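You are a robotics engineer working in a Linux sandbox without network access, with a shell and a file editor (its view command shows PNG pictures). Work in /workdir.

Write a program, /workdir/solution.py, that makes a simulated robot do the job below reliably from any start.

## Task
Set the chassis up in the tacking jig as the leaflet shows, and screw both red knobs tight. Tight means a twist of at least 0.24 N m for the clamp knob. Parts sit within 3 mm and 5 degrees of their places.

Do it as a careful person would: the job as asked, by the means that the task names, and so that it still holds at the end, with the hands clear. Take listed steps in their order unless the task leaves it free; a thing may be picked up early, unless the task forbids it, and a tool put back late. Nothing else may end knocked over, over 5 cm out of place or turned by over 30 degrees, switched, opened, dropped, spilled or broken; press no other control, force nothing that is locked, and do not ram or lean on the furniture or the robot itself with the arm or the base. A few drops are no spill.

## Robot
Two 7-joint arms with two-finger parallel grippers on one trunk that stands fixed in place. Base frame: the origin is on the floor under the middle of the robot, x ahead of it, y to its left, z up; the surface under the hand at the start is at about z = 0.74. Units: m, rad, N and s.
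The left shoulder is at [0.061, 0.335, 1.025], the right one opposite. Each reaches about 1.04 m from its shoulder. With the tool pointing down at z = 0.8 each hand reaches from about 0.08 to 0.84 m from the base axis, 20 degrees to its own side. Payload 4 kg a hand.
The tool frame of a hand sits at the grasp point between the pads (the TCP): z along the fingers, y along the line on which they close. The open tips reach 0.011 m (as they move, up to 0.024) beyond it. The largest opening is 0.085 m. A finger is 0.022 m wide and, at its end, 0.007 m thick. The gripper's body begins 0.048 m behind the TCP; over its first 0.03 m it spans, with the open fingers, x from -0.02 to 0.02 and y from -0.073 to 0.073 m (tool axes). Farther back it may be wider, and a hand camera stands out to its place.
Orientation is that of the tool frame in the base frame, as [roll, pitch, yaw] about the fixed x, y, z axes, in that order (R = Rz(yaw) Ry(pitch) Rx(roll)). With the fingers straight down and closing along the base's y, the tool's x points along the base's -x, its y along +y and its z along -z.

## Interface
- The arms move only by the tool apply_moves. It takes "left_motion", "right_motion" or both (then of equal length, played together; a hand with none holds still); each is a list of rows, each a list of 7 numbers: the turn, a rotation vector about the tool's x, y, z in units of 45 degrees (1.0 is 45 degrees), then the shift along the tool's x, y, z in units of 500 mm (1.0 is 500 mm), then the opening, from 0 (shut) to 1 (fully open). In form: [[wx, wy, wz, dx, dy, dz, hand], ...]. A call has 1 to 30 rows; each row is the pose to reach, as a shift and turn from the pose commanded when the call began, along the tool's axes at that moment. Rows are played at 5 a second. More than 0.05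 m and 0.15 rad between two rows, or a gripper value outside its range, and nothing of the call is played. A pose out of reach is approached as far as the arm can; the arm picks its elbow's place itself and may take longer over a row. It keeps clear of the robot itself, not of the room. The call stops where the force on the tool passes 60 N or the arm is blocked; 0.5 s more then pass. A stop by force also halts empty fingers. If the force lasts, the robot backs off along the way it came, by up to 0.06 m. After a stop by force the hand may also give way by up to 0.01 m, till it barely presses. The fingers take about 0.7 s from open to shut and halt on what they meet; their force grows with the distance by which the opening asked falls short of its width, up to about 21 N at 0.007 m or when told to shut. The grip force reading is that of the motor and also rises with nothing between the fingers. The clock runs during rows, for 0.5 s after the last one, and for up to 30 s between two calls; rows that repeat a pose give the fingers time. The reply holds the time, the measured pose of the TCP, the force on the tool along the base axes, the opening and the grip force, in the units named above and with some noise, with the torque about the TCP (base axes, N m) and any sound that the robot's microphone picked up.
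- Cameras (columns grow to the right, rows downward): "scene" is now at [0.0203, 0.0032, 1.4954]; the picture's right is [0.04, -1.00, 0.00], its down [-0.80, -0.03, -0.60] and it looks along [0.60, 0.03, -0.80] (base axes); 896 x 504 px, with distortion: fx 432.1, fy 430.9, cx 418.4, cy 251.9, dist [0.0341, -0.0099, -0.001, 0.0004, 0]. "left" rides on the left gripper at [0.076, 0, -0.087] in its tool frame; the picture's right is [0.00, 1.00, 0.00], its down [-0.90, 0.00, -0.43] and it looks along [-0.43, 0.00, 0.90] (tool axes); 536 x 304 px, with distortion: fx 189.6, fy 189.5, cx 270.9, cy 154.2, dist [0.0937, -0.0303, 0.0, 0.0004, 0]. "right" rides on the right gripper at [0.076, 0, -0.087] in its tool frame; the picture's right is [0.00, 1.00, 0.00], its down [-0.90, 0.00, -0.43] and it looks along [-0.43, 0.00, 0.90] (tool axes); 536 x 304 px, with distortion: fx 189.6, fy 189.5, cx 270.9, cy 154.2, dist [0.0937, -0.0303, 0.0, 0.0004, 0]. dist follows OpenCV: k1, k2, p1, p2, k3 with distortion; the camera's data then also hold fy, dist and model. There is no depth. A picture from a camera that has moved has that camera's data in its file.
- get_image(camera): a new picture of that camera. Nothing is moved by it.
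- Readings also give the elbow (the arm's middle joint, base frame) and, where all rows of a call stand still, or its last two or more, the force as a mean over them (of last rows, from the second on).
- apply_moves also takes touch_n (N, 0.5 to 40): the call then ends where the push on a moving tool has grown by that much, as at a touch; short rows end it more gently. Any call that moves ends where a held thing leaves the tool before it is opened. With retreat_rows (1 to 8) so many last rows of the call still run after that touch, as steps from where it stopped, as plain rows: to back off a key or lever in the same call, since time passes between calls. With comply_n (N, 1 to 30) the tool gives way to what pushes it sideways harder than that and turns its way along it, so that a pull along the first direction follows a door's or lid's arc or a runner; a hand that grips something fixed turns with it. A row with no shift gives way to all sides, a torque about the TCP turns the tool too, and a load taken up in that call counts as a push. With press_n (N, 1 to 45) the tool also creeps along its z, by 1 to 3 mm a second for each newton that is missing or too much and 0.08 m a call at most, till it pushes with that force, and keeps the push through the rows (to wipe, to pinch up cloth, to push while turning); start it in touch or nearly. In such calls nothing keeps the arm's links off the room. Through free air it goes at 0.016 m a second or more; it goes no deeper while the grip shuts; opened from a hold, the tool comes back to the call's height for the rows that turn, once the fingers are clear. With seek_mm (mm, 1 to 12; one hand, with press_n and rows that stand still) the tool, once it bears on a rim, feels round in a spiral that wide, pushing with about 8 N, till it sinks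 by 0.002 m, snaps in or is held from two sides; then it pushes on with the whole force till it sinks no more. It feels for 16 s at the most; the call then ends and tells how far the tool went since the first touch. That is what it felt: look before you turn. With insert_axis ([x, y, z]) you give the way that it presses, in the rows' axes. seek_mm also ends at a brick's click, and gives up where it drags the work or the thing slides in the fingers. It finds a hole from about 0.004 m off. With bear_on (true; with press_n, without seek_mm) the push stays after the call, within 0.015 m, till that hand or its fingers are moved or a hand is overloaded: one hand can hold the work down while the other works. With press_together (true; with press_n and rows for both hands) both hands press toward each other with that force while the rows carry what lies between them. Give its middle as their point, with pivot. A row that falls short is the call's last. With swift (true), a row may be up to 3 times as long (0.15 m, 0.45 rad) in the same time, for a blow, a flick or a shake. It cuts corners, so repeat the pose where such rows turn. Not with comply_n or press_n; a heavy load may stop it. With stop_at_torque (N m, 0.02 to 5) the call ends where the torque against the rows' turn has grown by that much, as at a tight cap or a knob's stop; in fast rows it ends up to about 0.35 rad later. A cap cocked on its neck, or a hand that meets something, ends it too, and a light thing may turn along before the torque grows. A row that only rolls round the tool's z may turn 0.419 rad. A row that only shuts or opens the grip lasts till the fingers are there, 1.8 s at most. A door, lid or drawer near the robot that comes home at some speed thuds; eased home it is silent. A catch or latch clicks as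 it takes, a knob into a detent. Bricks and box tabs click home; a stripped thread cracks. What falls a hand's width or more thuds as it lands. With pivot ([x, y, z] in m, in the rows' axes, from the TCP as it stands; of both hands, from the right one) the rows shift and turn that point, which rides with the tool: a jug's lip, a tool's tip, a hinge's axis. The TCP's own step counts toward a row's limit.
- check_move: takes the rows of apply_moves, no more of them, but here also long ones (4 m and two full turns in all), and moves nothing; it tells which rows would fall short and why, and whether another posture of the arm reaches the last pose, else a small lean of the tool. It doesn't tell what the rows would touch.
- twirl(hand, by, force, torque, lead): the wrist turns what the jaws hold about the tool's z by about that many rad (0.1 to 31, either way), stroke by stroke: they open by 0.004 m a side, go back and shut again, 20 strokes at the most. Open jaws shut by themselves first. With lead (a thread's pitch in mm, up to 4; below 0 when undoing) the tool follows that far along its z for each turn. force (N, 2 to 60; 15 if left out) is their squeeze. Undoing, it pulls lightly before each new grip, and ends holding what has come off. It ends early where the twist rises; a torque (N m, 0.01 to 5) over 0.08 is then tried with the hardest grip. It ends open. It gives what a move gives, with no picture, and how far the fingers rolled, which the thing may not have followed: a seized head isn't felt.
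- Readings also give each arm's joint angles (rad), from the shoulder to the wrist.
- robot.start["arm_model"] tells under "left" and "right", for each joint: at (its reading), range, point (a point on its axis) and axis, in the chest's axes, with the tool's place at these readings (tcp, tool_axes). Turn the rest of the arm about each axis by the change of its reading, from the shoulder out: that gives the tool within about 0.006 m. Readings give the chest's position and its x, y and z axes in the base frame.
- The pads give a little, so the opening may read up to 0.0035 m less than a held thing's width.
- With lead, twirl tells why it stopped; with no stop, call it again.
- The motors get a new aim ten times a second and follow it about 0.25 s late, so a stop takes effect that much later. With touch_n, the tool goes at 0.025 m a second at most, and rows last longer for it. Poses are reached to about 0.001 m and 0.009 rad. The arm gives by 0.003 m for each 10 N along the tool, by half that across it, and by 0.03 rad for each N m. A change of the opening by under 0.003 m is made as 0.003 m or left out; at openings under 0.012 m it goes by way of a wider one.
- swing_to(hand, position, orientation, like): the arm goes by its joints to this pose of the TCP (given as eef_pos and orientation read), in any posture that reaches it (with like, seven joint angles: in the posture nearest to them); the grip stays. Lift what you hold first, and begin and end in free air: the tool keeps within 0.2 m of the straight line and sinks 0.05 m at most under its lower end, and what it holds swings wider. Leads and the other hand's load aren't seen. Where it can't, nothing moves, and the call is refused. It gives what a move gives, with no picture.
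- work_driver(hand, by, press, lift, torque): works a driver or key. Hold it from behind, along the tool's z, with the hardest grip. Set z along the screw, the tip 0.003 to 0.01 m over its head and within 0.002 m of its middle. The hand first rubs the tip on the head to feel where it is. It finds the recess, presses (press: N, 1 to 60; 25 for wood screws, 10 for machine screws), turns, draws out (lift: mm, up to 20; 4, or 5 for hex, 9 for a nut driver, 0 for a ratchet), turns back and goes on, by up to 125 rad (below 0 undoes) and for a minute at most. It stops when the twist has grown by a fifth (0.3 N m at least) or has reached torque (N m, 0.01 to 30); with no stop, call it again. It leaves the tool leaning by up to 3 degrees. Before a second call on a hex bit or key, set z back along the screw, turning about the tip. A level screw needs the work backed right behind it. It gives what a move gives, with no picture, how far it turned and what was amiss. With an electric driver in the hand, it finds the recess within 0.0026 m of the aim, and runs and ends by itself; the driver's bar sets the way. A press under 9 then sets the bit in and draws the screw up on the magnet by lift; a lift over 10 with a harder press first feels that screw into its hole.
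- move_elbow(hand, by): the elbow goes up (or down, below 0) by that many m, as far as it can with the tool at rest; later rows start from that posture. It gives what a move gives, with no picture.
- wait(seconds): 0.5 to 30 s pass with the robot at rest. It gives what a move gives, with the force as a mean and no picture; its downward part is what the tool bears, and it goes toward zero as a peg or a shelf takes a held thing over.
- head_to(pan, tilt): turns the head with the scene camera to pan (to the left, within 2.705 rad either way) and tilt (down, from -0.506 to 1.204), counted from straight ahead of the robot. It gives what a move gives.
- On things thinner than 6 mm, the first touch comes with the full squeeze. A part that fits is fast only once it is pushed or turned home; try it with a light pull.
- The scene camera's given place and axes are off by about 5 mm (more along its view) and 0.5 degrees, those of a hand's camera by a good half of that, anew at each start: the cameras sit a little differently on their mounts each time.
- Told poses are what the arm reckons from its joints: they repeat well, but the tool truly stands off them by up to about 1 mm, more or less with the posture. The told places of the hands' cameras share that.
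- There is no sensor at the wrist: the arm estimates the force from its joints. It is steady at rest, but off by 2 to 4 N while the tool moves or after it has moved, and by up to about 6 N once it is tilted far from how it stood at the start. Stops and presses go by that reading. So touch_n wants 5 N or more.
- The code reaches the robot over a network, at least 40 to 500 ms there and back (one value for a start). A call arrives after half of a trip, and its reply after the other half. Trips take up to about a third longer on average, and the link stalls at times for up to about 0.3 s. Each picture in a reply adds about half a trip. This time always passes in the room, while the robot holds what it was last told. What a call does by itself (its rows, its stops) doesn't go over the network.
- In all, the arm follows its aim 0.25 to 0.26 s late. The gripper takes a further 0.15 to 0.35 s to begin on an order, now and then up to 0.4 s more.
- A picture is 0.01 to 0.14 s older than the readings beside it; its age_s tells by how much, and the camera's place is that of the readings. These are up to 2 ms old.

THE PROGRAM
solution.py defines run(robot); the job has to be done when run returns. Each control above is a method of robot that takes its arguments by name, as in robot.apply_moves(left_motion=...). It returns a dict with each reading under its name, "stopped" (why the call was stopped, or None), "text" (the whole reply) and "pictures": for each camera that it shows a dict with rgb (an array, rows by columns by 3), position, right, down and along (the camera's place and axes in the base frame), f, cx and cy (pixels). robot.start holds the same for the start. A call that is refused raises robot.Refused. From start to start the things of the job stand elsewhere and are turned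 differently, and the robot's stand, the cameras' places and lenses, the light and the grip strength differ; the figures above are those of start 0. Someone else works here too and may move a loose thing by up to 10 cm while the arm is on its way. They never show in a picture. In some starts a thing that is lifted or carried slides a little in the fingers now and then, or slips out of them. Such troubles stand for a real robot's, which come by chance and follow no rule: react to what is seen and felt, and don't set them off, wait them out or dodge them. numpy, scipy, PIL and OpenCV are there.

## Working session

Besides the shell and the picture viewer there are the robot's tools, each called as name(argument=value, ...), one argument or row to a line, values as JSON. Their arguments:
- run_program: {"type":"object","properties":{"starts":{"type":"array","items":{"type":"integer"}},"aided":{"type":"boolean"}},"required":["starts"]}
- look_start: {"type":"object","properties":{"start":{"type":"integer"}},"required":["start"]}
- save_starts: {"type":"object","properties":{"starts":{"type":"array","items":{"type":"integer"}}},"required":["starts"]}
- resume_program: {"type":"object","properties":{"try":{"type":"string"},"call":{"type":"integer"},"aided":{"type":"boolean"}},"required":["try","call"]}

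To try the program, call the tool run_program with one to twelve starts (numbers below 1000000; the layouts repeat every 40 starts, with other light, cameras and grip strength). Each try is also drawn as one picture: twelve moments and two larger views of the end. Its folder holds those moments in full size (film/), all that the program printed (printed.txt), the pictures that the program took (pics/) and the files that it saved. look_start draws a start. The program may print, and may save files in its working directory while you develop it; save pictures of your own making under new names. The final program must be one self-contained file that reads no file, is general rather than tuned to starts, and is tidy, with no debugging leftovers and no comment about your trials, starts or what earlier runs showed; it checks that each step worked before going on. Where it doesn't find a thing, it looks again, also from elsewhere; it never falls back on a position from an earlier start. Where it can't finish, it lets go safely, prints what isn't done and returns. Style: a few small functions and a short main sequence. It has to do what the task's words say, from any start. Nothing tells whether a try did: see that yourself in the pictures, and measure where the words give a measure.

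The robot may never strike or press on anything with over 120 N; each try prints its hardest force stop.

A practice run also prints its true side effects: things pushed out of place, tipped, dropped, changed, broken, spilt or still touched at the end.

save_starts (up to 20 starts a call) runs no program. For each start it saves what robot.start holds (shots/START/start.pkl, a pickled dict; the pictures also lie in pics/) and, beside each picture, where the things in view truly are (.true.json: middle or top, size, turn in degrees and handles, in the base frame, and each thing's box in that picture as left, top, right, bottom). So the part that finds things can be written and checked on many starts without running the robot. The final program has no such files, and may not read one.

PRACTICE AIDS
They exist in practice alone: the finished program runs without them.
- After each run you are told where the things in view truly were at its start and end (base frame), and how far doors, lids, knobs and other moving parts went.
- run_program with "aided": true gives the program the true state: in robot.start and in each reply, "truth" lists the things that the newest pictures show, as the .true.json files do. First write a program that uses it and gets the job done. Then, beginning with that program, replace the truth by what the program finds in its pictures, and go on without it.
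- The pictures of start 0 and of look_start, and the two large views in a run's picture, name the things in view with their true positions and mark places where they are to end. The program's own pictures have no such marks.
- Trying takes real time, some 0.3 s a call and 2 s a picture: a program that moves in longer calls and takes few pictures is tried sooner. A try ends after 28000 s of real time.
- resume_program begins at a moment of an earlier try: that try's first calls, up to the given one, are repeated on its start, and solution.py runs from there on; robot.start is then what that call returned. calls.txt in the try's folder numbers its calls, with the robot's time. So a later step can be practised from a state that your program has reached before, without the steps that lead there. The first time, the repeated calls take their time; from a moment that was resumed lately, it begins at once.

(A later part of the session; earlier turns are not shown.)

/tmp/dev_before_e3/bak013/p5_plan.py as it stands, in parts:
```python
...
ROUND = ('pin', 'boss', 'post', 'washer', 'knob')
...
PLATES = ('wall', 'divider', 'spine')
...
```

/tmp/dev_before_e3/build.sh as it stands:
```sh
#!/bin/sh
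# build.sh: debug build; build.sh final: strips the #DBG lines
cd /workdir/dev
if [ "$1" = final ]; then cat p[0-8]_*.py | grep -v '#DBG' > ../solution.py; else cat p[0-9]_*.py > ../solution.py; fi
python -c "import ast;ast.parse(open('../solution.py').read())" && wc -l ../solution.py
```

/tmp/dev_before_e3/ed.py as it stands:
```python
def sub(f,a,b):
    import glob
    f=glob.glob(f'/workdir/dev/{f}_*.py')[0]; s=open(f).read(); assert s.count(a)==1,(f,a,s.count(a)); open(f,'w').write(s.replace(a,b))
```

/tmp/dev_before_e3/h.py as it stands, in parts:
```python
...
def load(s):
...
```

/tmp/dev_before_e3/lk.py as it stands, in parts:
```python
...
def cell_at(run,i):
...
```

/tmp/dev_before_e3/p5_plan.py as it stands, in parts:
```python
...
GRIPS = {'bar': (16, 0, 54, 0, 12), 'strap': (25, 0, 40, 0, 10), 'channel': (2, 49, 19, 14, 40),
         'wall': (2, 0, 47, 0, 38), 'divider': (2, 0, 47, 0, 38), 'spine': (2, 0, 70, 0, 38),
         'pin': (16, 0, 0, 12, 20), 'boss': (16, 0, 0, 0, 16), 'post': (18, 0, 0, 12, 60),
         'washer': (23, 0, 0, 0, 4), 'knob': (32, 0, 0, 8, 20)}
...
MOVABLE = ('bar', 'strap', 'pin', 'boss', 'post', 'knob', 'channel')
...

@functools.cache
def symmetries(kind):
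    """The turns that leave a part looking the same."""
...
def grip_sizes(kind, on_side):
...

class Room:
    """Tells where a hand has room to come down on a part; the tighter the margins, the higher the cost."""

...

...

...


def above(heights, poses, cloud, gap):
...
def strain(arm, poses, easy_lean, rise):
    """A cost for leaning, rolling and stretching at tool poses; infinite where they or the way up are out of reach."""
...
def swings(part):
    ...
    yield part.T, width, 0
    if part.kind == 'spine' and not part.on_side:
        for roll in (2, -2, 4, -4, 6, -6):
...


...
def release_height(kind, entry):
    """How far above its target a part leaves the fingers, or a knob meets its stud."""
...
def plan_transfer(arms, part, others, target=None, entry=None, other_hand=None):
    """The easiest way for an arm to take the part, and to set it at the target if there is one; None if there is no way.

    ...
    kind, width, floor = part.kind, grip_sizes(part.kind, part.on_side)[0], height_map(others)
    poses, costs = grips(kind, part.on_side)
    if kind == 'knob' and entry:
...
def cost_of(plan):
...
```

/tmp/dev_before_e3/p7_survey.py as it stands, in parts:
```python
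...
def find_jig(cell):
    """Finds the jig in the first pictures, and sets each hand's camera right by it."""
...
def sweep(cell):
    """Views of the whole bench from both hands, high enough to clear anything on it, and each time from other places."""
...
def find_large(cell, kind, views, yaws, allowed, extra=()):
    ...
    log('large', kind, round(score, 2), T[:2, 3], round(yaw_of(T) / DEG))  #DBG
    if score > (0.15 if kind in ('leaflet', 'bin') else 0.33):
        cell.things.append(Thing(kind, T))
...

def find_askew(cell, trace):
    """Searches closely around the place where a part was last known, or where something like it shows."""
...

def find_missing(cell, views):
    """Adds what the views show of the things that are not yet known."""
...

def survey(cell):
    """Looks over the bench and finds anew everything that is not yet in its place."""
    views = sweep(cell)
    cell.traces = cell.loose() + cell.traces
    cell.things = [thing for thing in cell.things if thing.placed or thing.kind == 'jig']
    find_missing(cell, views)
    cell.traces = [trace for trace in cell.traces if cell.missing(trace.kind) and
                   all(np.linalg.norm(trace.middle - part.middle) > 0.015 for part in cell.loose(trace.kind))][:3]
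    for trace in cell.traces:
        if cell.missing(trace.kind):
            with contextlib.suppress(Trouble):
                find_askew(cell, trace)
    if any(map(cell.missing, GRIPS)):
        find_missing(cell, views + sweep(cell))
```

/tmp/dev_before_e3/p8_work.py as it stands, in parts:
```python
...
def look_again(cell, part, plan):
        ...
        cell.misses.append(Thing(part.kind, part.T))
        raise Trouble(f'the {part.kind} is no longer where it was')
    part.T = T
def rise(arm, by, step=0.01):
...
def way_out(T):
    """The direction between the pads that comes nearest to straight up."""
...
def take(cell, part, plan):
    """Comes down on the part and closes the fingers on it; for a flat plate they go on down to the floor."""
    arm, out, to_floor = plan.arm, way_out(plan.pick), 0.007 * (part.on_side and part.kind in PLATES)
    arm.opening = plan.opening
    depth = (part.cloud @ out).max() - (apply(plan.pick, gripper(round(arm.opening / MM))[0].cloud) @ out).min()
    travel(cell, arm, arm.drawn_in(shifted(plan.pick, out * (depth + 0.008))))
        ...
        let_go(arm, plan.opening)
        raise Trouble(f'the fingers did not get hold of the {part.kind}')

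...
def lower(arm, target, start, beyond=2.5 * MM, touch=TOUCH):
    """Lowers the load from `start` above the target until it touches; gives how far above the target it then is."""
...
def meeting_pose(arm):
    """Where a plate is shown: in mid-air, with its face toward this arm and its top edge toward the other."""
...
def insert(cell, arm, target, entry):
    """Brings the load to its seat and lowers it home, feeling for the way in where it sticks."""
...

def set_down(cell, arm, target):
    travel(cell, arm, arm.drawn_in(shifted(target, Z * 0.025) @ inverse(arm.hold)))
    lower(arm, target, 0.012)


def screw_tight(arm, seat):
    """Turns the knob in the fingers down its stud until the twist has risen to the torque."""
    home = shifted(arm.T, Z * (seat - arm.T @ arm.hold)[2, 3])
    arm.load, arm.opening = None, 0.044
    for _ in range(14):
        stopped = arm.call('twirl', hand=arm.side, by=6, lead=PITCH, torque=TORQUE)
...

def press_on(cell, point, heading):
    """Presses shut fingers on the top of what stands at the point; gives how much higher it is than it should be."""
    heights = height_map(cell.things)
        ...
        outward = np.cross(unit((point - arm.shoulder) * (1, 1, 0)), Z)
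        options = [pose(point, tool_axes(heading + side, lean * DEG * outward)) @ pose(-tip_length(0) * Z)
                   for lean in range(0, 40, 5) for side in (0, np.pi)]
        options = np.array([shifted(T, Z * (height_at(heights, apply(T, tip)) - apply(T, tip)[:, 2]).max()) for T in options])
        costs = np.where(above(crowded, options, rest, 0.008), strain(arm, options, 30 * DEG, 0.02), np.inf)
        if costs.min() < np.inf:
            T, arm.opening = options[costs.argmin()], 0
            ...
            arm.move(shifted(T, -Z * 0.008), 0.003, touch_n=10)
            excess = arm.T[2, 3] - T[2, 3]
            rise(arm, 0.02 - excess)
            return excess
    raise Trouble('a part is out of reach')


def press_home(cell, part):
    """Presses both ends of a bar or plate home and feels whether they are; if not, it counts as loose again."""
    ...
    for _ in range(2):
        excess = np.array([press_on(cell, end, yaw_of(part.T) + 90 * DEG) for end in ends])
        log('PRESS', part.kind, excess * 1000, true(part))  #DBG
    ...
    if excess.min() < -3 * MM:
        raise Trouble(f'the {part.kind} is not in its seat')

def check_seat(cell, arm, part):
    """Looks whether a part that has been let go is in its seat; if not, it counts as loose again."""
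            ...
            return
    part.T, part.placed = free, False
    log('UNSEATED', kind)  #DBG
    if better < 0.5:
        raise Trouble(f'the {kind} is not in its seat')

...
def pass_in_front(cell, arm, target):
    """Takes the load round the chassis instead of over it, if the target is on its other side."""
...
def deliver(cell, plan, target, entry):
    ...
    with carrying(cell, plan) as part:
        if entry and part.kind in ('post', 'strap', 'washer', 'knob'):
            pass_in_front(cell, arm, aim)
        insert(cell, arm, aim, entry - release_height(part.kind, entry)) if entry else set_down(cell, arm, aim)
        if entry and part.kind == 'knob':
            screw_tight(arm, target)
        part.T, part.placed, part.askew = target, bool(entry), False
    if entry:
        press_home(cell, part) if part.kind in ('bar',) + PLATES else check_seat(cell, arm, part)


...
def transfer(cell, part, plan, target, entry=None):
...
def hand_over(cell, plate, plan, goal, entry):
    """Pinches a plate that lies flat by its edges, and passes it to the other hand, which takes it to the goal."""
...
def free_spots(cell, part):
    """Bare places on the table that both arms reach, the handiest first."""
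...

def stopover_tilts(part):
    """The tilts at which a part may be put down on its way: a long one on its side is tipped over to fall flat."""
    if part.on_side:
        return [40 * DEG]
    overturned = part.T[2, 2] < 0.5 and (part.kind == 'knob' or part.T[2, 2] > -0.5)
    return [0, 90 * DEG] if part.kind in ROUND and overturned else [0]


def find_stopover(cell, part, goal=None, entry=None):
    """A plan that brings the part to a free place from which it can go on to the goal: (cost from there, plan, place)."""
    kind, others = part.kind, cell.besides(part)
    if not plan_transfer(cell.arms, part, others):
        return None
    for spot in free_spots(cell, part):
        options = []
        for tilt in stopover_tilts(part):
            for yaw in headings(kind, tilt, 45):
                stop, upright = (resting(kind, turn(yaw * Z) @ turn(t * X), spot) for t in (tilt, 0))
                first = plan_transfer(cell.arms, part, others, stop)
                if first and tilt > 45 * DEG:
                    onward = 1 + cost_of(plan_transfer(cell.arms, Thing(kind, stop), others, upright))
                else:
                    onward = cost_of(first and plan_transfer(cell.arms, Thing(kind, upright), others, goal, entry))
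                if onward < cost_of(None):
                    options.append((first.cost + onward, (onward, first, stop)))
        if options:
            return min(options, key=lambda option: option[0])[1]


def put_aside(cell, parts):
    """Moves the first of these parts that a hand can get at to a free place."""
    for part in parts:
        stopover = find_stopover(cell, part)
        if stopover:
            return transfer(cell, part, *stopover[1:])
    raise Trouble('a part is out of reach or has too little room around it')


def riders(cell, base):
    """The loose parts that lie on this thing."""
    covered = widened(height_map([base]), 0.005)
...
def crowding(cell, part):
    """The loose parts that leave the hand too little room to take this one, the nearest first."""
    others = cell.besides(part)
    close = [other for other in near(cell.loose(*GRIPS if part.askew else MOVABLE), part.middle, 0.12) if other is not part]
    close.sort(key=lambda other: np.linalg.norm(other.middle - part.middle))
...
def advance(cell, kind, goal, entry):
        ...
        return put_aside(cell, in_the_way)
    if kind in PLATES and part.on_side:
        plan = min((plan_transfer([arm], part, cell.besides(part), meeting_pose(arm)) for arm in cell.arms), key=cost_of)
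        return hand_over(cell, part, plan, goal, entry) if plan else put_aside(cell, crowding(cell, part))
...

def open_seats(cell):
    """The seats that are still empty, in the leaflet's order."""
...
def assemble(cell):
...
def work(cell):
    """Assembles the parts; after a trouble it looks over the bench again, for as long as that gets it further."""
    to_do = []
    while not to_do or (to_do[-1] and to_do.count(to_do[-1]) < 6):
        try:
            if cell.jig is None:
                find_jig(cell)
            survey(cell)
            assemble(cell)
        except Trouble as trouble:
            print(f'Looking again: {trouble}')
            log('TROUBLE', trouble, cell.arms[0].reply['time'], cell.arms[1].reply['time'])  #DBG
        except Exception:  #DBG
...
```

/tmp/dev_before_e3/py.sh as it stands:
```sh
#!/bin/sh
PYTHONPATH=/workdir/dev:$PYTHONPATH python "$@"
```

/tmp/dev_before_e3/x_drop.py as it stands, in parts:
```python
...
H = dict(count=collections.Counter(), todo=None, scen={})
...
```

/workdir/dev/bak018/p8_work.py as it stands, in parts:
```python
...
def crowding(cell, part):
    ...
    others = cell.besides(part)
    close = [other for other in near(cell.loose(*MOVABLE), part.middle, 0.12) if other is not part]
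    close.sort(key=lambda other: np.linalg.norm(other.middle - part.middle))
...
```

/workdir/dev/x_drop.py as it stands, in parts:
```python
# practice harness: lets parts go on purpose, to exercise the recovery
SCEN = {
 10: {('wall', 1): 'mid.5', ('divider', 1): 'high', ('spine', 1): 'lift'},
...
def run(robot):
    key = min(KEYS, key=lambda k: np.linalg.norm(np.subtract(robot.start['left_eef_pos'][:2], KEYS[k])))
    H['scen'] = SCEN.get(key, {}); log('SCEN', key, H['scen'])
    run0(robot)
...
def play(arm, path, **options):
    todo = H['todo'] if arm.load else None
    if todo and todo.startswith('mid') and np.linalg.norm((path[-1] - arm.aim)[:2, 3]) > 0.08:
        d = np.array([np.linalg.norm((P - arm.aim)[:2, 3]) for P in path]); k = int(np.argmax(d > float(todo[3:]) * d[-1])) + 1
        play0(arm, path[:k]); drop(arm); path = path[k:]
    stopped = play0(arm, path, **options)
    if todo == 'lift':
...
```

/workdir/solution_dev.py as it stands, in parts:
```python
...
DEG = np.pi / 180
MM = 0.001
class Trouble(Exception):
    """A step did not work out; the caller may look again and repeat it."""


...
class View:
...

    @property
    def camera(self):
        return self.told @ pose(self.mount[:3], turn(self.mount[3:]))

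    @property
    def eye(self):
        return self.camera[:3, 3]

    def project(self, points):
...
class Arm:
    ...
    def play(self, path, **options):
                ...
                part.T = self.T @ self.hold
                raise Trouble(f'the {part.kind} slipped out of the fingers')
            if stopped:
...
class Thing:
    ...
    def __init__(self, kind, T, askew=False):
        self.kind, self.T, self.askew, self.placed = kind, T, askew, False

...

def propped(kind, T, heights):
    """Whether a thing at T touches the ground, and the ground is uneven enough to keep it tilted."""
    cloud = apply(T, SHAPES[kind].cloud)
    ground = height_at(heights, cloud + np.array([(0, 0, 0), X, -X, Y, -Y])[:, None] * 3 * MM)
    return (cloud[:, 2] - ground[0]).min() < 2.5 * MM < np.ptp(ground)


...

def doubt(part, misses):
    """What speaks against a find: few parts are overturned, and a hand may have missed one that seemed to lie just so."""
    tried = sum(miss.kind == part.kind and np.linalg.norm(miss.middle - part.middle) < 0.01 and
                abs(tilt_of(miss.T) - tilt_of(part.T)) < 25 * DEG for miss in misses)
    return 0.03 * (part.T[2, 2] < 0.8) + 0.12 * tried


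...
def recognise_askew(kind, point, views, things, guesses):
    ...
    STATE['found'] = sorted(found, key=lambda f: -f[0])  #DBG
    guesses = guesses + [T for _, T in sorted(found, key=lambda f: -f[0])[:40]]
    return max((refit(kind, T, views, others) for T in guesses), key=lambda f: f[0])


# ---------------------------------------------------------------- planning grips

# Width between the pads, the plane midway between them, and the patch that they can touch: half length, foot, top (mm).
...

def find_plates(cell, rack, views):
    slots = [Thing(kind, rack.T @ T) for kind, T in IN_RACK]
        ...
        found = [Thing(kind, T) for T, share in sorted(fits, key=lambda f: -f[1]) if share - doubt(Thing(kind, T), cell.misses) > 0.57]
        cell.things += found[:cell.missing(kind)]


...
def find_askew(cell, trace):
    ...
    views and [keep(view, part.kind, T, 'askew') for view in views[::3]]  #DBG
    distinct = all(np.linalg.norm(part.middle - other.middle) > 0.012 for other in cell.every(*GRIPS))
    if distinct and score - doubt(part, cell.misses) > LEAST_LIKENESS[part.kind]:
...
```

View /workdir/v/c.png

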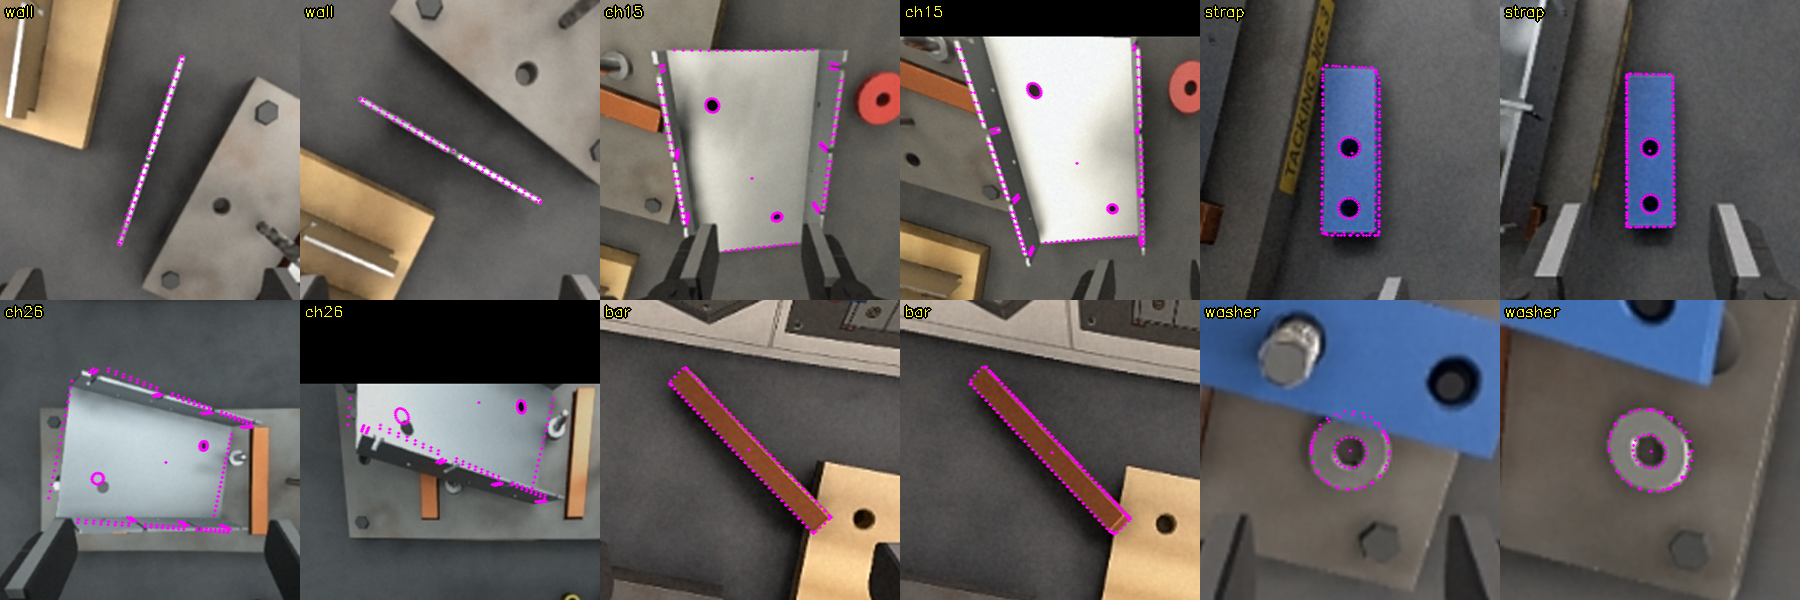

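```bash
cd /workdir/dev; cat > e4.py <<'EOF'
from ed import sub
sub('p0','''    """A step did not work out; the caller may look again and repeat it."""
''','''    """A step did not work out; the caller may look again, first for the part that it concerns, and repeat it."""

    def __init__(self, message, part=None):
        super().__init__(message)
        self.part = part
''')
sub('p3',"raise Trouble(f'the {part.kind} slipped out of the fingers')","raise Trouble(f'the {part.kind} slipped out of the fingers', part)")
sub('p4',"self.kind, self.T, self.askew, self.placed = kind, T, askew, False","self.kind, self.T, self.askew, self.placed, self.searches = kind, T, askew, False, 0")
sub('p4','''    @property
    def on_side(self):
        return self.kind in ('bar', 'strap') + PLATES and bool(abs(self.T[2, 1]) > 0.7)
''','''    @property
    def on_side(self):
        return self.kind in ('bar', 'strap') + PLATES and bool(abs(self.T[2, 1]) > 0.72)

    @property
    def on_head(self):
        return self.kind in PLATES and not self.on_side and bool(self.T[2, 2] < 0)
''')
sub('p4','''def propped(kind, T, heights):
    """Whether a thing at T touches the ground, and the ground is uneven enough to keep it tilted."""
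    cloud = apply(T, SHAPES[kind].cloud)
    ground = height_at(heights, cloud + np.array([(0, 0, 0), X, -X, Y, -Y])[:, None] * 3 * MM)
    return (cloud[:, 2] - ground[0]).min() < 2.5 * MM < np.ptp(ground)
''','''def on_uneven_ground(cloud, heights):
    return np.ptp(height_at(heights, cloud + np.array([(0, 0, 0), X, -X, Y, -Y])[:, None] * 3 * MM)) > 2.5 * MM


def propped(kind, T, heights):
    """Whether a thing at T touches the ground, and the ground is uneven enough to keep it tilted."""
    cloud = apply(T, SHAPES[kind].cloud)
    return (cloud[:, 2] - height_at(heights, cloud)).min() < 2.5 * MM and on_uneven_ground(cloud, heights)
''')
sub('p4','''def doubt(part, misses):
    """What speaks against a find: few parts are overturned, and a hand may have missed one that seemed to lie just so."""
    tried = sum(miss.kind == part.kind and np.linalg.norm(miss.middle - part.middle) < 0.01 and
                abs(tilt_of(miss.T) - tilt_of(part.T)) < 25 * DEG for miss in misses)
    return 0.03 * (part.T[2, 2] < 0.8) + 0.12 * tried
''','''def times_missed(part, misses):
    return sum(miss.kind == part.kind and np.linalg.norm(miss.middle - part.middle) < 0.01 and
               abs(tilt_of(miss.T) - tilt_of(part.T)) < 25 * DEG for miss in misses)


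def doubt(part, misses):
    """What speaks against a find: few parts are overturned, and a hand may have missed one that seemed to lie just so."""
    return 0.03 * (part.T[2, 2] < 0.8) + 0.1 * times_missed(part, misses)
''')
sub('p4','''    guesses = guesses + [T for _, T in sorted(found, key=lambda f: -f[0])[:40]]
    return max((refit(kind, T, views, others) for T in guesses), key=lambda f: f[0])
''','''    guesses = guesses + [T for _, T in sorted(found, key=lambda f: -f[0])[:40]]
    for _ in range(3):
        score, T = max((refit(kind, T, views, others) for T in guesses), key=lambda f: f[0])
        guesses = [turned(T, 5 * DEG * axis, Thing(kind, T).middle) for axis in (0 * Z, X, -X, Y, -Y, Z, -Z)]
    return score, T
''')

# grips
s=open('p5_plan.py').read()
i,j=s.index('@functools.cache\ndef grips'),s.index('class Room')
s=s[:i]+'''def edge_pinches():
    """Holds of a flat plate by its long edges; those at its ends leave the middle free for the other hand."""
    poses = [pose((x, -0.019, MM + tip_length(0.038)), tool_axes(side)) for x in (0.041, -0.041, 0) for side in (0, np.pi)]
    return pose(R=turn(-90 * DEG * X)) @ poses, np.array([0, 0, 0, 0, 3, 3])


def end_pinches():
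    """Holds of a lying boss by its flat ends."""
    poses = [pose((x * MM, 0, tip_length(0.016) - 5 * MM), tool_axes(side)) for x in (0, -5, 5) for side in (0, np.pi)]
    return pose(0.008 * Z, turn(90 * DEG * X)) @ poses, np.array([1, 1, 2, 2, 2, 2])


@functools.cache
def grips(kind, on_side, on_head):
    """Tool poses in the part's frame that hold it, each with a cost for a small or lopsided hold."""
    if on_side and kind in PLATES:
        return edge_pinches()
    width, plane, half, foot, top = grip_sizes(kind, on_side)
    upright = pose(Z * top, turn(np.pi * X)) if on_head else pose(R=turn(-90 * DEG * on_side * X))
    patch = np.stack(np.meshgrid(np.arange(-half, half + 1e-6, 2 * MM), plane, np.arange(foot + MM / 2, top, MM)), -1).reshape(-1, 3)
    ample = (10 if half else 1) * min(top - foot, 0.024) / MM
    steps = int((half + 0.01) / (4 * MM))
    tips = np.stack(np.meshgrid(np.arange(-steps, steps + 1) * 4 * MM, plane,
                                np.arange(max(foot - 0.0045, top - 0.028), top + 0.008, (1 if top - foot < 0.02 else 3) * MM)), -1).reshape(-1, 3)
    poses, costs = map(list, end_pinches() if kind == 'boss' else ((), ()))
    most, balance = 180 if kind == 'knob' else 135 if kind in ROUND else 60, 0.011 if kind in PLATES else 0.04
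    for side in [0] if kind in ROUND else [0, np.pi]:
        for pitch in [-4, 4, *np.arange(-most, most + 1, 7.5)]:
            R = tool_axes(side, Y * pitch * DEG)
            on_pad = (patch - tips[:, None]) @ R
            touched = (abs(on_pad[..., 0]) < 0.01) & (abs(on_pad[..., 2] + 0.019) < 0.0181)
            count = touched.sum(1) + 1e-6
            lopsided, off_pad = (touched * patch[:, 0]).sum(1) / count, (touched * on_pad[..., 0]).sum(1) / count
            cost = 2 * np.maximum(1 - count / ample, 0) ** 2 + (lopsided / balance) ** 2 + 0.4 * (off_pad / 0.008) ** 2 + 2 * (top - tips[:, 2])
            good = count > 0.24 * ample
            poses += [pose(tip - R[:, 2] * tip_length(width), R) for tip in tips[good]]
            costs += list(cost[good])
    return upright @ np.array(poses), np.array(costs)


'''+s[j:]
open('p5_plan.py','w').write(s)
sub('p5',"grips(kind, part.on_side)","grips(kind, part.on_side, part.on_head)")
sub('p5',"if part.kind == 'spine' and not part.on_side:","if part.kind == 'spine' and not part.askew:")

# survey
sub('p7',"if score > (0.15 if kind in ('leaflet', 'bin') else 0.33):","if score > {'leaflet': 0.15, 'bin': 0.15, 'channel': 0.42}.get(kind, 0.33):")
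s=open('p7_survey.py').read()
i,j=s.index('def find_askew'),s.index('def find_missing')
s=s[:i]+'''def search_around(cell, trace):
    """Searches closely where a part was last known or something like it shows, and each further time a little aside."""
    point = trace.middle + 0.07 * (trace.searches > 1) * turn(2.4 * trace.searches * Z)[0]
    heights, kind, arm, views = height_map(cell.things), trace.kind, nearer_arm(cell, point), []
    point[2], arm.opening, trace.searches = height_at(heights, point).clip(max=TABLE + 0.04), WIDE, trace.searches + 1
    for spin in (-40, 40):
        R = turn(spin * DEG * Z) @ facing_axes(arm, point)
        views += close_views(cell, arm, point - 0.03 * R[:, 0], R, 0.12)
    guesses = [shifted(seat, Z * entry * share) for seat_kind, seat, entry in open_seats(cell) for share in (0, 0.4, 0.8)
               if seat_kind == kind and np.linalg.norm((seat[:3, 3] - point)[:2]) < 0.1]
    score, T = recognise_askew(kind, point, views, cell.things, guesses)
    part = Thing(kind, T)
    part.askew = kind not in MATERIAL or on_uneven_ground(part.cloud, heights)
    log('ASKEW', part.kind, round(score, 2), part.middle * 1000, T[2, :3], part.askew, 'trace', point * 1000, true(part))  #DBG
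    views and [keep(view, part.kind, T, 'askew') for view in views[::3]]  #DBG
    distinct = all(np.linalg.norm(part.middle - other.middle) > 0.012 for other in cell.every(kind))
    if distinct and score - doubt(part, cell.misses) > max(LEAST_LIKENESS[kind], 0.48):
        cell.things.append(part)


def find_again(cell, part):
    """Forgets where a part is and searches for it close by; tells whether it was found."""
    cell.things, cell.traces = cell.besides(part), [part] + cell.traces
    search_around(cell, part)
    return not cell.missing(part.kind)


'''+s[j:]
i=s.index('def survey')
s=s[:i]+'''def survey(cell):
    """Looks over the bench and finds anew everything that is neither in its place nor known to lie askew."""
    views = sweep(cell)
    cell.traces += cell.loose()
    cell.things = [thing for thing in cell.things if thing.placed or thing.askew or thing.kind == 'jig']
    find_missing(cell, views)
    cell.traces = [trace for k, trace in enumerate(cell.traces) if cell.missing(trace.kind) and all(
        np.linalg.norm((trace.middle - other.middle)[:2]) > 0.02 for other in cell.things + cell.traces[:k] if other.kind == trace.kind)]
    for trace in cell.traces[:3]:
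        if cell.missing(trace.kind):
            with contextlib.suppress(Trouble):
                search_around(cell, trace)
    if any(map(cell.missing, GRIPS)):
        find_missing(cell, views + sweep(cell))
'''
open('p7_survey.py','w').write(s)

# work
sub('p8',"raise Trouble(f'the {part.kind} is no longer where it was')","raise Trouble(f'the {part.kind} is no longer where it was', part)")
sub('p8','''    """Comes down on the part and closes the fingers on it; for a flat plate they go on down to the floor."""
    arm, out, to_floor = plan.arm, way_out(plan.pick), 0.007 * (part.on_side and part.kind in PLATES)
    arm.opening = plan.opening
''','''    """Comes down on the part and closes the fingers on it; where it is thin and lies flat, they go on down to the floor."""
    arm, out = plan.arm, way_out(plan.pick)
    thin = part.kind == 'washer' or (part.on_side and part.kind in PLATES)
    to_floor = 0.006 * (thin and (apply(plan.pick, Z * tip_length(plan.width)) - part.middle) @ out > -2 * MM)
    arm.opening = plan.opening
''')
sub('p8',"raise Trouble(f'the fingers did not get hold of the {part.kind}')","raise Trouble(f'the fingers did not get hold of the {part.kind}', part)")
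sub('p8','''def set_down(cell, arm, target):
    travel(cell, arm, arm.drawn_in(shifted(target, Z * 0.025) @ inverse(arm.hold)))
    lower(arm, target, 0.012)
''','''def set_down(cell, arm, target):
    """Lowers the load to a place over the table; gives the pose in which it will come to rest there."""
    travel(cell, arm, arm.drawn_in(shifted(target, Z * 0.025) @ inverse(arm.hold)))
    lower(arm, target, 0.012)
    kind = arm.load.kind
    tilt = min(np.array(RESTS[kind]) * DEG, key=lambda rest: abs(rest - tilt_of(target)))
    return resting(kind, turn(yaw_of(target) * Z) @ turn(tilt * X), Thing(kind, target).middle[:2])
''')
sub('p8','''def press_on(cell, point, heading):
    """Presses shut fingers on the top of what stands at the point; gives how much higher it is than it should be."""''',
'''def press_on(cell, point, headings, draw=0 * Z):
    """Presses shut fingers on the top of what stands at the point, and may draw it along; gives how much too high it is."""''')
sub('p8','''        options = [pose(point, tool_axes(heading + side, lean * DEG * outward)) @ pose(-tip_length(0) * Z)
                   for lean in range(0, 40, 5) for side in (0, np.pi)]
        options = np.array([shifted(T, Z * (height_at(heights, apply(T, tip)) - apply(T, tip)[:, 2]).max()) for T in options])
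        costs = np.where(above(crowded, options, rest, 0.008), strain(arm, options, 30 * DEG, 0.02), np.inf)
''','''        options = [pose(point, tool_axes(heading, lean * DEG * outward)) @ pose(-tip_length(0) * Z)
                   for lean in range(0, 40, 5) for heading in headings]
        options = np.array([shifted(T, Z * (height_at(heights, apply(T, tip)) - apply(T, tip)[:, 2]).max()) for T in options])
        free = above(crowded, options, rest, 0.008) & above(crowded, pose(draw) @ options, rest, 0.008)
        costs = np.where(free, strain(arm, options, 30 * DEG, 0.02) + 500 * options[:, 2, 3] * draw.any(), np.inf)
''')
sub('p8','''            excess = arm.T[2, 3] - T[2, 3]
            rise(arm, 0.02 - excess)
''','''            excess = arm.T[2, 3] - T[2, 3]
            if draw.any():
                arm.move(shifted(arm.aim, draw), 0.003, press_n=8)
            rise(arm, T[2, 3] + 0.02 - arm.aim[2, 3])
''')
sub('p8',"press_on(cell, end, yaw_of(part.T) + 90 * DEG)","press_on(cell, end, yaw_of(part.T) + np.array([90, -90]) * DEG)")
sub('p8',"raise Trouble(f'the {part.kind} is not in its seat')","raise Trouble(f'the {part.kind} is not in its seat', part)")
sub('p8','''    part.T, part.placed = free, False
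''','''    part.T, part.placed, part.askew = free, False, True
''')
sub('p8',"raise Trouble(f'the {kind} is not in its seat')","raise Trouble(f'the {kind} is not in its seat', part)")
sub('p8','''        if entry and part.kind in ('post', 'strap', 'washer', 'knob'):
            pass_in_front(cell, arm, aim)
        insert(cell, arm, aim, entry - release_height(part.kind, entry)) if entry else set_down(cell, arm, aim)
        if entry and part.kind == 'knob':
            screw_tight(arm, target)
        part.T, part.placed, part.askew = target, bool(entry), False
    if entry:
        press_home(cell, part) if part.kind in ('bar',) + PLATES else check_seat(cell, arm, part)
''','''        if not entry:
            part.T, part.askew = set_down(cell, arm, aim, target), part.kind in PLATES
            return
        if part.kind in ('channel', 'post', 'strap', 'washer', 'knob'):
            pass_in_front(cell, arm, aim)
        insert(cell, arm, aim, entry - release_height(part.kind, entry))
        if part.kind == 'knob':
            screw_tight(arm, target)
        part.T, part.placed, part.askew = target, True, False
    press_home(cell, part) if part.kind in ('bar',) + PLATES else check_seat(cell, arm, part)
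''')
sub('p8','''def set_down(cell, arm, target):
    """Lowers the load to a place over the table; gives the pose in which it will come to rest there."""
    travel(cell, arm, arm.drawn_in(shifted(target, Z * 0.025) @ inverse(arm.hold)))
    lower(arm, target, 0.012)
    kind = arm.load.kind
    tilt = min(np.array(RESTS[kind]) * DEG, key=lambda rest: abs(rest - tilt_of(target)))
    return resting(kind, turn(yaw_of(target) * Z) @ turn(tilt * X), Thing(kind, target).middle[:2])
''','''def set_down(cell, arm, target):
    travel(cell, arm, arm.drawn_in(shifted(target, Z * 0.025) @ inverse(arm.hold)))
    lower(arm, target, 0.012)


def come_to_rest(kind, T):
    """Where a part ends that is let go at T, just over the table."""
    tilt = min(np.array(RESTS[kind]) * DEG, key=lambda rest: abs(rest - tilt_of(T)))
    return resting(kind, turn(yaw_of(T) * Z) @ turn(tilt * X), Thing(kind, T).middle[:2])
''')
sub('p8','''            part.T, part.askew = set_down(cell, arm, aim, target), part.kind in PLATES
''','''            set_down(cell, arm, aim)
            part.T, part.askew = come_to_rest(part.kind, target), part.kind in PLATES
''')
s=open('p8_work.py').read()
i,j=s.index('def stopover_tilts'),s.index('def riders')
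s=s[:i]+'''def stopover_tilts(part):
    """The tilts at which a part may be put down on its way, each with the height from which it is then let fall flat."""
    if part.kind in PLATES:
        return [(90 * DEG, 0.002)] if part.on_side else [((145 if part.on_head else 35) * DEG, 0.002)]
    if part.on_side:
        return [(44 * DEG, 0.008)]
    overturned = part.T[2, 2] < 0.5 and (part.kind == 'knob' or part.T[2, 2] > -0.5)
    return [(0, 0), (90 * DEG, 0)] if part.kind in ROUND and overturned else [(0, 0)]


def onward_cost(cell, part, others, goal, entry):
    """What it takes to bring a part from a stopover to the goal, by way of another one if it does not stand upright."""
    if part.kind in PLATES:
        return 0
    if tilt_of(part.T) > 45 * DEG:
        return 1 + cost_of(plan_transfer(cell.arms, part, others, resting(part.kind, np.eye(3), part.middle[:2])))
    return cost_of(plan_transfer(cell.arms, part, others, goal, entry))


def find_stopover(cell, part, goal=None, entry=None):
    """A plan that brings the part to a free place from which it can go on to the goal: (cost from there, plan, place)."""
    kind, others = part.kind, cell.besides(part)
    if not plan_transfer(cell.arms, part, others):
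        return None
    for spot in free_spots(cell, part):
        options = []
        for tilt, drop in stopover_tilts(part):
            for yaw in headings(kind, tilt, 45):
                stop = resting(kind, turn(yaw * Z) @ turn(tilt * X), spot, TABLE + drop)
                first = plan_transfer(cell.arms, part, others, stop)
                onward = first and onward_cost(cell, Thing(kind, come_to_rest(kind, stop)), others, goal, entry)
                if first and onward < cost_of(None):
                    options.append((first.cost + onward, (onward, first, stop)))
        if options:
            return min(options, key=lambda option: option[0])[1]


def draw_free(cell, part):
    """Draws a part that the fingers can't get round a little way toward open ground, and finds it there."""
    ground, cloud = height_map(cell.besides(part)), part.cloud
    room = cv2.distanceTransform((ground < cloud[:, 2].min() + 3 * MM).astype(np.uint8), cv2.DIST_L2, 5).clip(max=40)

    def merit(way):
        climb = max((height_at(ground, cloud + way * share) - cloud[:, 2]).max() for share in (0.3, 0.6, 1))
        return height_at(room, cloud + way).mean() - 10 * max(climb / MM - 2, 0) - 100 * way[0]

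    way = max((length * turn(yaw * DEG * Z)[0] for yaw in range(0, 360, 15) for length in (0.02, 0.04)), key=merit)
    log('DRAW', part.kind, part.middle * 1000, way * 1000, merit(way))  #DBG
    cell.misses.append(Thing(part.kind, part.T))
    press_on(cell, part.middle, np.arange(0, 360, 30) * DEG, way)
    part.T = shifted(part.T, way)
    raise Trouble(f'the {part.kind} had too little room around it', part)


def put_aside(cell, parts):
    """Moves the first of these parts that a hand can get at to a free place; failing that, it draws the last one free."""
    for part in parts:
        stopover = find_stopover(cell, part)
        if stopover:
            return transfer(cell, part, *stopover[1:])
    draw_free(cell, parts[-1])


'''+s[j:]
i,j=s.index('    if kind in PLATES and part.on_side:\n        plan = min'),s.index('def open_seats')
s=s[:i]+'''    if times_missed(part, cell.misses) == 2 and (part.askew or kind in MATERIAL):
        return draw_free(cell, part)
    if kind in PLATES and part.on_side:
        plan = min((plan_transfer([arm], part, cell.besides(part), meeting_pose(arm)) for arm in cell.arms), key=cost_of)
        return hand_over(cell, part, plan, goal, entry) if cost_of(plan) < 4 else put_aside(cell, [part])
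    plan = plan_transfer(cell.arms, part, cell.besides(part), goal, entry)
    unhandy = cost_of(plan) + 5 * part.askew if kind not in PLATES else 0 if plan or not part.askew else 99
    stopover = unhandy > 2 and find_stopover(cell, part, goal, entry)
    if stopover and stopover[0] < unhandy - 1:
        plan, goal, entry = *stopover[1:], None
    in_the_way = crowding(cell, part) if cost_of(plan) > 3 else []
    if in_the_way or not plan:
        return put_aside(cell, in_the_way + [part])
    transfer(cell, part, plan, goal, entry)


'''+s[j:]
open('p8_work.py','w').write(s)
sub('p8',"close = [other for other in near(cell.loose(*GRIPS if part.askew else MOVABLE), part.middle, 0.12) if other is not part]","close = [other for other in near(cell.loose(*MOVABLE), part.middle, 0.12) if other is not part]")
sub('p8','''    to_do = []
    while not to_do or (to_do[-1] and to_do.count(to_do[-1]) < 6):
        try:
            if cell.jig is None:
                find_jig(cell)
            survey(cell)
            assemble(cell)
        except Trouble as trouble:
            print(f'Looking again: {trouble}')
''','''    to_do, lost = [], None
    while not to_do or (to_do[-1] and to_do.count(to_do[-1]) < 8):
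        try:
            if cell.jig is None:
                find_jig(cell)
            if not (lost and find_again(cell, lost)) or to_do.count(to_do[-1]) % 3 == 0:
                survey(cell)
            assemble(cell)
        except Trouble as trouble:
            print(f'Looking again: {trouble}')
            lost = trouble.part
''')
EOF
python e4.py && ./build.sh && grep -n "def press_on" -A28 p8_work.py
```

```text
1921 ../solution.py
234:def press_on(cell, point, headings, draw=0 * Z):
235-    """Presses shut fingers on the top of what stands at the point, and may draw it along; gives how much too high it is."""
236-    heights = height_map(cell.things)
237-    crowded, rest = widened(heights, 0.005), gripper(0)[1].cloud
238-    tip = np.stack(np.meshgrid(np.arange(-10, 11) * MM, np.arange(-6, 7) * MM, tip_length(0)), -1).reshape(-1, 3)
239-    for arm in sorted(cell.arms, key=lambda arm: arm.parked):
240-        outward = np.cross(unit((point - arm.shoulder) * (1, 1, 0)), Z)
241-        options = [pose(point, tool_axes(heading, lean * DEG * outward)) @ pose(-tip_length(0) * Z)
242-                   for lean in range(0, 40, 5) for heading in headings]
243-        options = np.array([shifted(T, Z * (height_at(heights, apply(T, tip)) - apply(T, tip)[:, 2]).max()) for T in options])
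244-        free = above(crowded, options, rest, 0.008) & above(crowded, pose(draw) @ options, rest, 0.008)
245-        costs = np.where(free, strain(arm, options, 30 * DEG, 0.02) + 500 * options[:, 2, 3] * draw.any(), np.inf)
246-        if costs.min() < np.inf:
247-            T, arm.opening = options[costs.argmin()], 0
248-            travel(cell, arm, shifted(T, Z * 0.02))
249-            arm.move(shifted(T, -Z * 0.008), 0.003, touch_n=10)
250-            excess = arm.T[2, 3] - T[2, 3]
251-            if draw.any():
252-                arm.move(shifted(arm.aim, draw), 0.003, press_n=8)
253-            rise(arm, T[2, 3] + 0.02 - arm.aim[2, 3])
254-            return excess
255-    raise Trouble('a part is out of reach')
256-
257-
258-def press_home(cell, part):
259-    """Presses both ends of a bar or plate home and feels whether they are; if not, it counts as loose again."""
260-    arm_length = 0.035 if part.kind in ('wall', 'divider') else 0.046
261-    ends = apply(part.T, [(s * arm_length, 0, SHAPES[part.kind].height) for s in (1, -1)])
262-    for _ in range(2):
```

```bash
cd /workdir/dev; python - <<'EOF'
from ed import sub
sub('p8',"raise Trouble(f'the {part.kind} is no longer where it was', part)","raise Trouble(f'the {part.kind} is no longer where it was', part if part.askew else None)")
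sub('p7',"if score > {'leaflet'","if score - doubt(Thing(kind, T), cell.misses) > {'leaflet'")
sub('p7','''        cell.things += found[:cell.missing(kind)]
''','''        cell.things += [plate for plate in found if is_new(cell, plate)][:cell.missing(kind)]
''')
sub('p7','''def find_plates(''','''def is_new(cell, part):
    return all(np.linalg.norm(part.middle - other.middle) > 0.012 for other in cell.every(*GRIPS))


def find_plates(''')
sub('p7','''    distinct = all(np.linalg.norm(part.middle - other.middle) > 0.012 for other in cell.every(kind))
    if distinct and score''','''    if is_new(cell, part) and score''')
sub('p7',"for other in cell.every(*GRIPS))","for other in cell.loose() + cell.every(part.kind))")
s=open('x_drop.py').read()
i,j=s.index('SCEN = {'),s.index('KEYS =')
s=s[:i]+'''EARLY, LATE = ('bar', 'pin', 'channel', 'boss'), ('post', 'strap', 'washer', 'knob')
SCEN = {10: EARLY + PLATES, 15: EARLY + LATE, 18: PLATES + LATE, 25: PLATES + LATE, 26: EARLY + PLATES, 38: LATE, 39: LATE}
SEED = 1
'''+s[j:]
s=s.replace("H['scen'] = SCEN.get(key, {}); log","H['scen'] = SCEN.get(key, {}); H['rng'] = np.random.default_rng(key * 100 + SEED); log")
s=s.replace("""    if entry:
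        H['count'][kind] += 1; H['todo'] = H['scen'].get((kind, H['count'][kind]))
""","""    key = (kind, sum(t.placed for t in cell.every(kind)))
    if entry and kind in H['scen'] and not H['count'][key]:
        H['count'][key] += 1; H['todo'] = 'mid%.2f' % H['rng'].uniform(0.03, 0.99); H['goal'] = target[:3, 3]; H['from'] = plan.arm.T[:3, 3].copy()
""")
s=s.replace("""    if todo and todo.startswith('mid') and np.linalg.norm((path[-1] - arm.aim)[:2, 3]) > 0.08:
        d = np.array([np.linalg.norm((P - arm.aim)[:2, 3]) for P in path]); k = int(np.argmax(d > float(todo[3:]) * d[-1])) + 1
        play0(arm, path[:k]); drop(arm); path = path[k:]
""","""    if todo and todo.startswith('mid'):
        d = np.array([np.linalg.norm(((P @ arm.hold)[:3, 3] - H['goal'])[:2]) for P in path]) < (1 - float(todo[3:])) * np.linalg.norm((H['from'] - H['goal'])[:2])
        if d.any():
            k = int(np.argmax(d)) + 1
            play0(arm, path[:k]); drop(arm); path = path[k:]
""")
open('x_drop.py','w').write(s)
EOF
./build.sh; timeout 280 ./py.sh smoke.py 0 24; cat > t28.py <<'EOF'
from lk import *
import h
h.log=lambda *a:print('   ',*a)
def show(name):
    def f(cell,part,*a): print('   ->',name,part.kind,[(round(x.cost,2),x.arm.side) if isinstance(x,Plan) else x[:3,3] if isinstance(x,np.ndarray) and x.shape==(4,4) else x for x in a])
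    return f
h.transfer=show('transfer'); h.hand_over=show('hand_over'); h.press_on=lambda *a:print('   press',a[1],a[3])
def go(run,i,kind,T,askew=True,drop=0.08):
    cell,V=cell_at(run,i); del V; p=Thing(kind,T,askew)
    cell.things=[t for t in cell.things if t.placed or t.kind!=kind or np.linalg.norm((t.middle-p.middle)[:2])>drop]+[p]
    k,goal,entry=open_seats(cell)[0]; t0=time.time(); print(run,kind,k,p.on_side,p.on_head)
    try: advance(cell,k,goal,entry)
    except Trouble as e: print('   T',e)
    print('   ',round(time.time()-t0),'s',flush=True)
def at(kind,mid,yaw,roll=0,pitch=0):
    R=turn(yaw*DEG*Z)@turn(pitch*DEG*Y)@turn(roll*DEG*X); return pose(np.array(mid)-R@SHAPES[kind].middle,R)
go('019_start18',101,'bar',at('bar',(0.778,-0.203,0.757),55,88,10))
go('019_start10',101,'wall',at('wall',(0.678,0.19,0.759),8))
go('019_start10',101,'wall',at('wall',(0.678,0.19,0.759),8,180))
go('019_start10',101,'wall',at('wall',(0.67,0.176,0.741),0,90))
go('019_start10',101,'wall',at('wall',(0.67,0.02,0.809),3,90))
go('019_start15',49,'channel',at('channel',(0.494,0.136,0.772),109,-9,3))
go('019_start26',53,'channel',at('channel',(0.636,-0.029,0.818),83,0,-30))
go('019_start25',66,'channel',at('channel',(0.62,0.101,0.788),90))
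go('019_start24',176,'washer',at('washer',(0.636,-0.123,0.762),0),False)
EOF
timeout 290 ./py.sh t28.py
```

```text
1924 ../solution.py
0 The chassis is set up and both knobs are tight.
   sim 1021 calls 430 lead 0.03 cpu 28 stops 4
24 The chassis is set up and both knobs are tight.
   sim 986 calls 412 lead 0.075 cpu 21 stops 3
019_start18 bar bar True False
   -> transfer bar [(np.float64(1.92), 'right'), array([ 0.449, -0.042,  0.754]), None]
    28 s
019_start10 wall wall False False
   -> transfer wall [(np.float64(2.68), 'right'), array([0.67 , 0.072, 0.77 ]), 0.038]
    2 s
019_start10 wall wall False True
   -> transfer wall [(np.float64(0.68), 'left'), array([ 0.453, -0.008,  0.774]), None]
    1 s
019_start10 wall wall True False
    DRAW wall [670. 176. 741.] [-34.641  20.      0.   ] 34.84703618545026
   press [0.67  0.176 0.741] [-0.035  0.02   0.   ]
   T the wall had too little room around it
    0 s
019_start10 wall wall True False
   -> hand_over wall [(np.float64(1.28), 'left'), array([0.67 , 0.072, 0.77 ]), 0.038]
    0 s
019_start15 channel channel False False
   -> transfer channel [(np.float64(0.1), 'left'), array([ 0.389, -0.081,  0.74 ]), None]
    1 s
019_start26 channel channel False False
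   -> transfer channel [(np.float64(1.67), 'right'), array([0.407, 0.162, 0.74 ]), None]
    9 s
019_start25 channel channel False False
   -> transfer channel [(np.float64(0.09), 'right'), array([ 0.332, -0.21 ,  0.74 ]), None]
    1 s
019_start24 washer washer False False
   -> transfer washer [(np.float64(5.11), 'right'), array([0.461, 0.   , 0.74 ]), None]
    1 s
```

```bash
cd /workdir/dev; mkdir -p bak020 && cp p*.py x_drop.py bak020/; cat p[0-9]_*.py x_drop.py > ../solution.py; python -c "import ast;ast.parse(open('../solution.py').read())"
```

```text
(no output)
```

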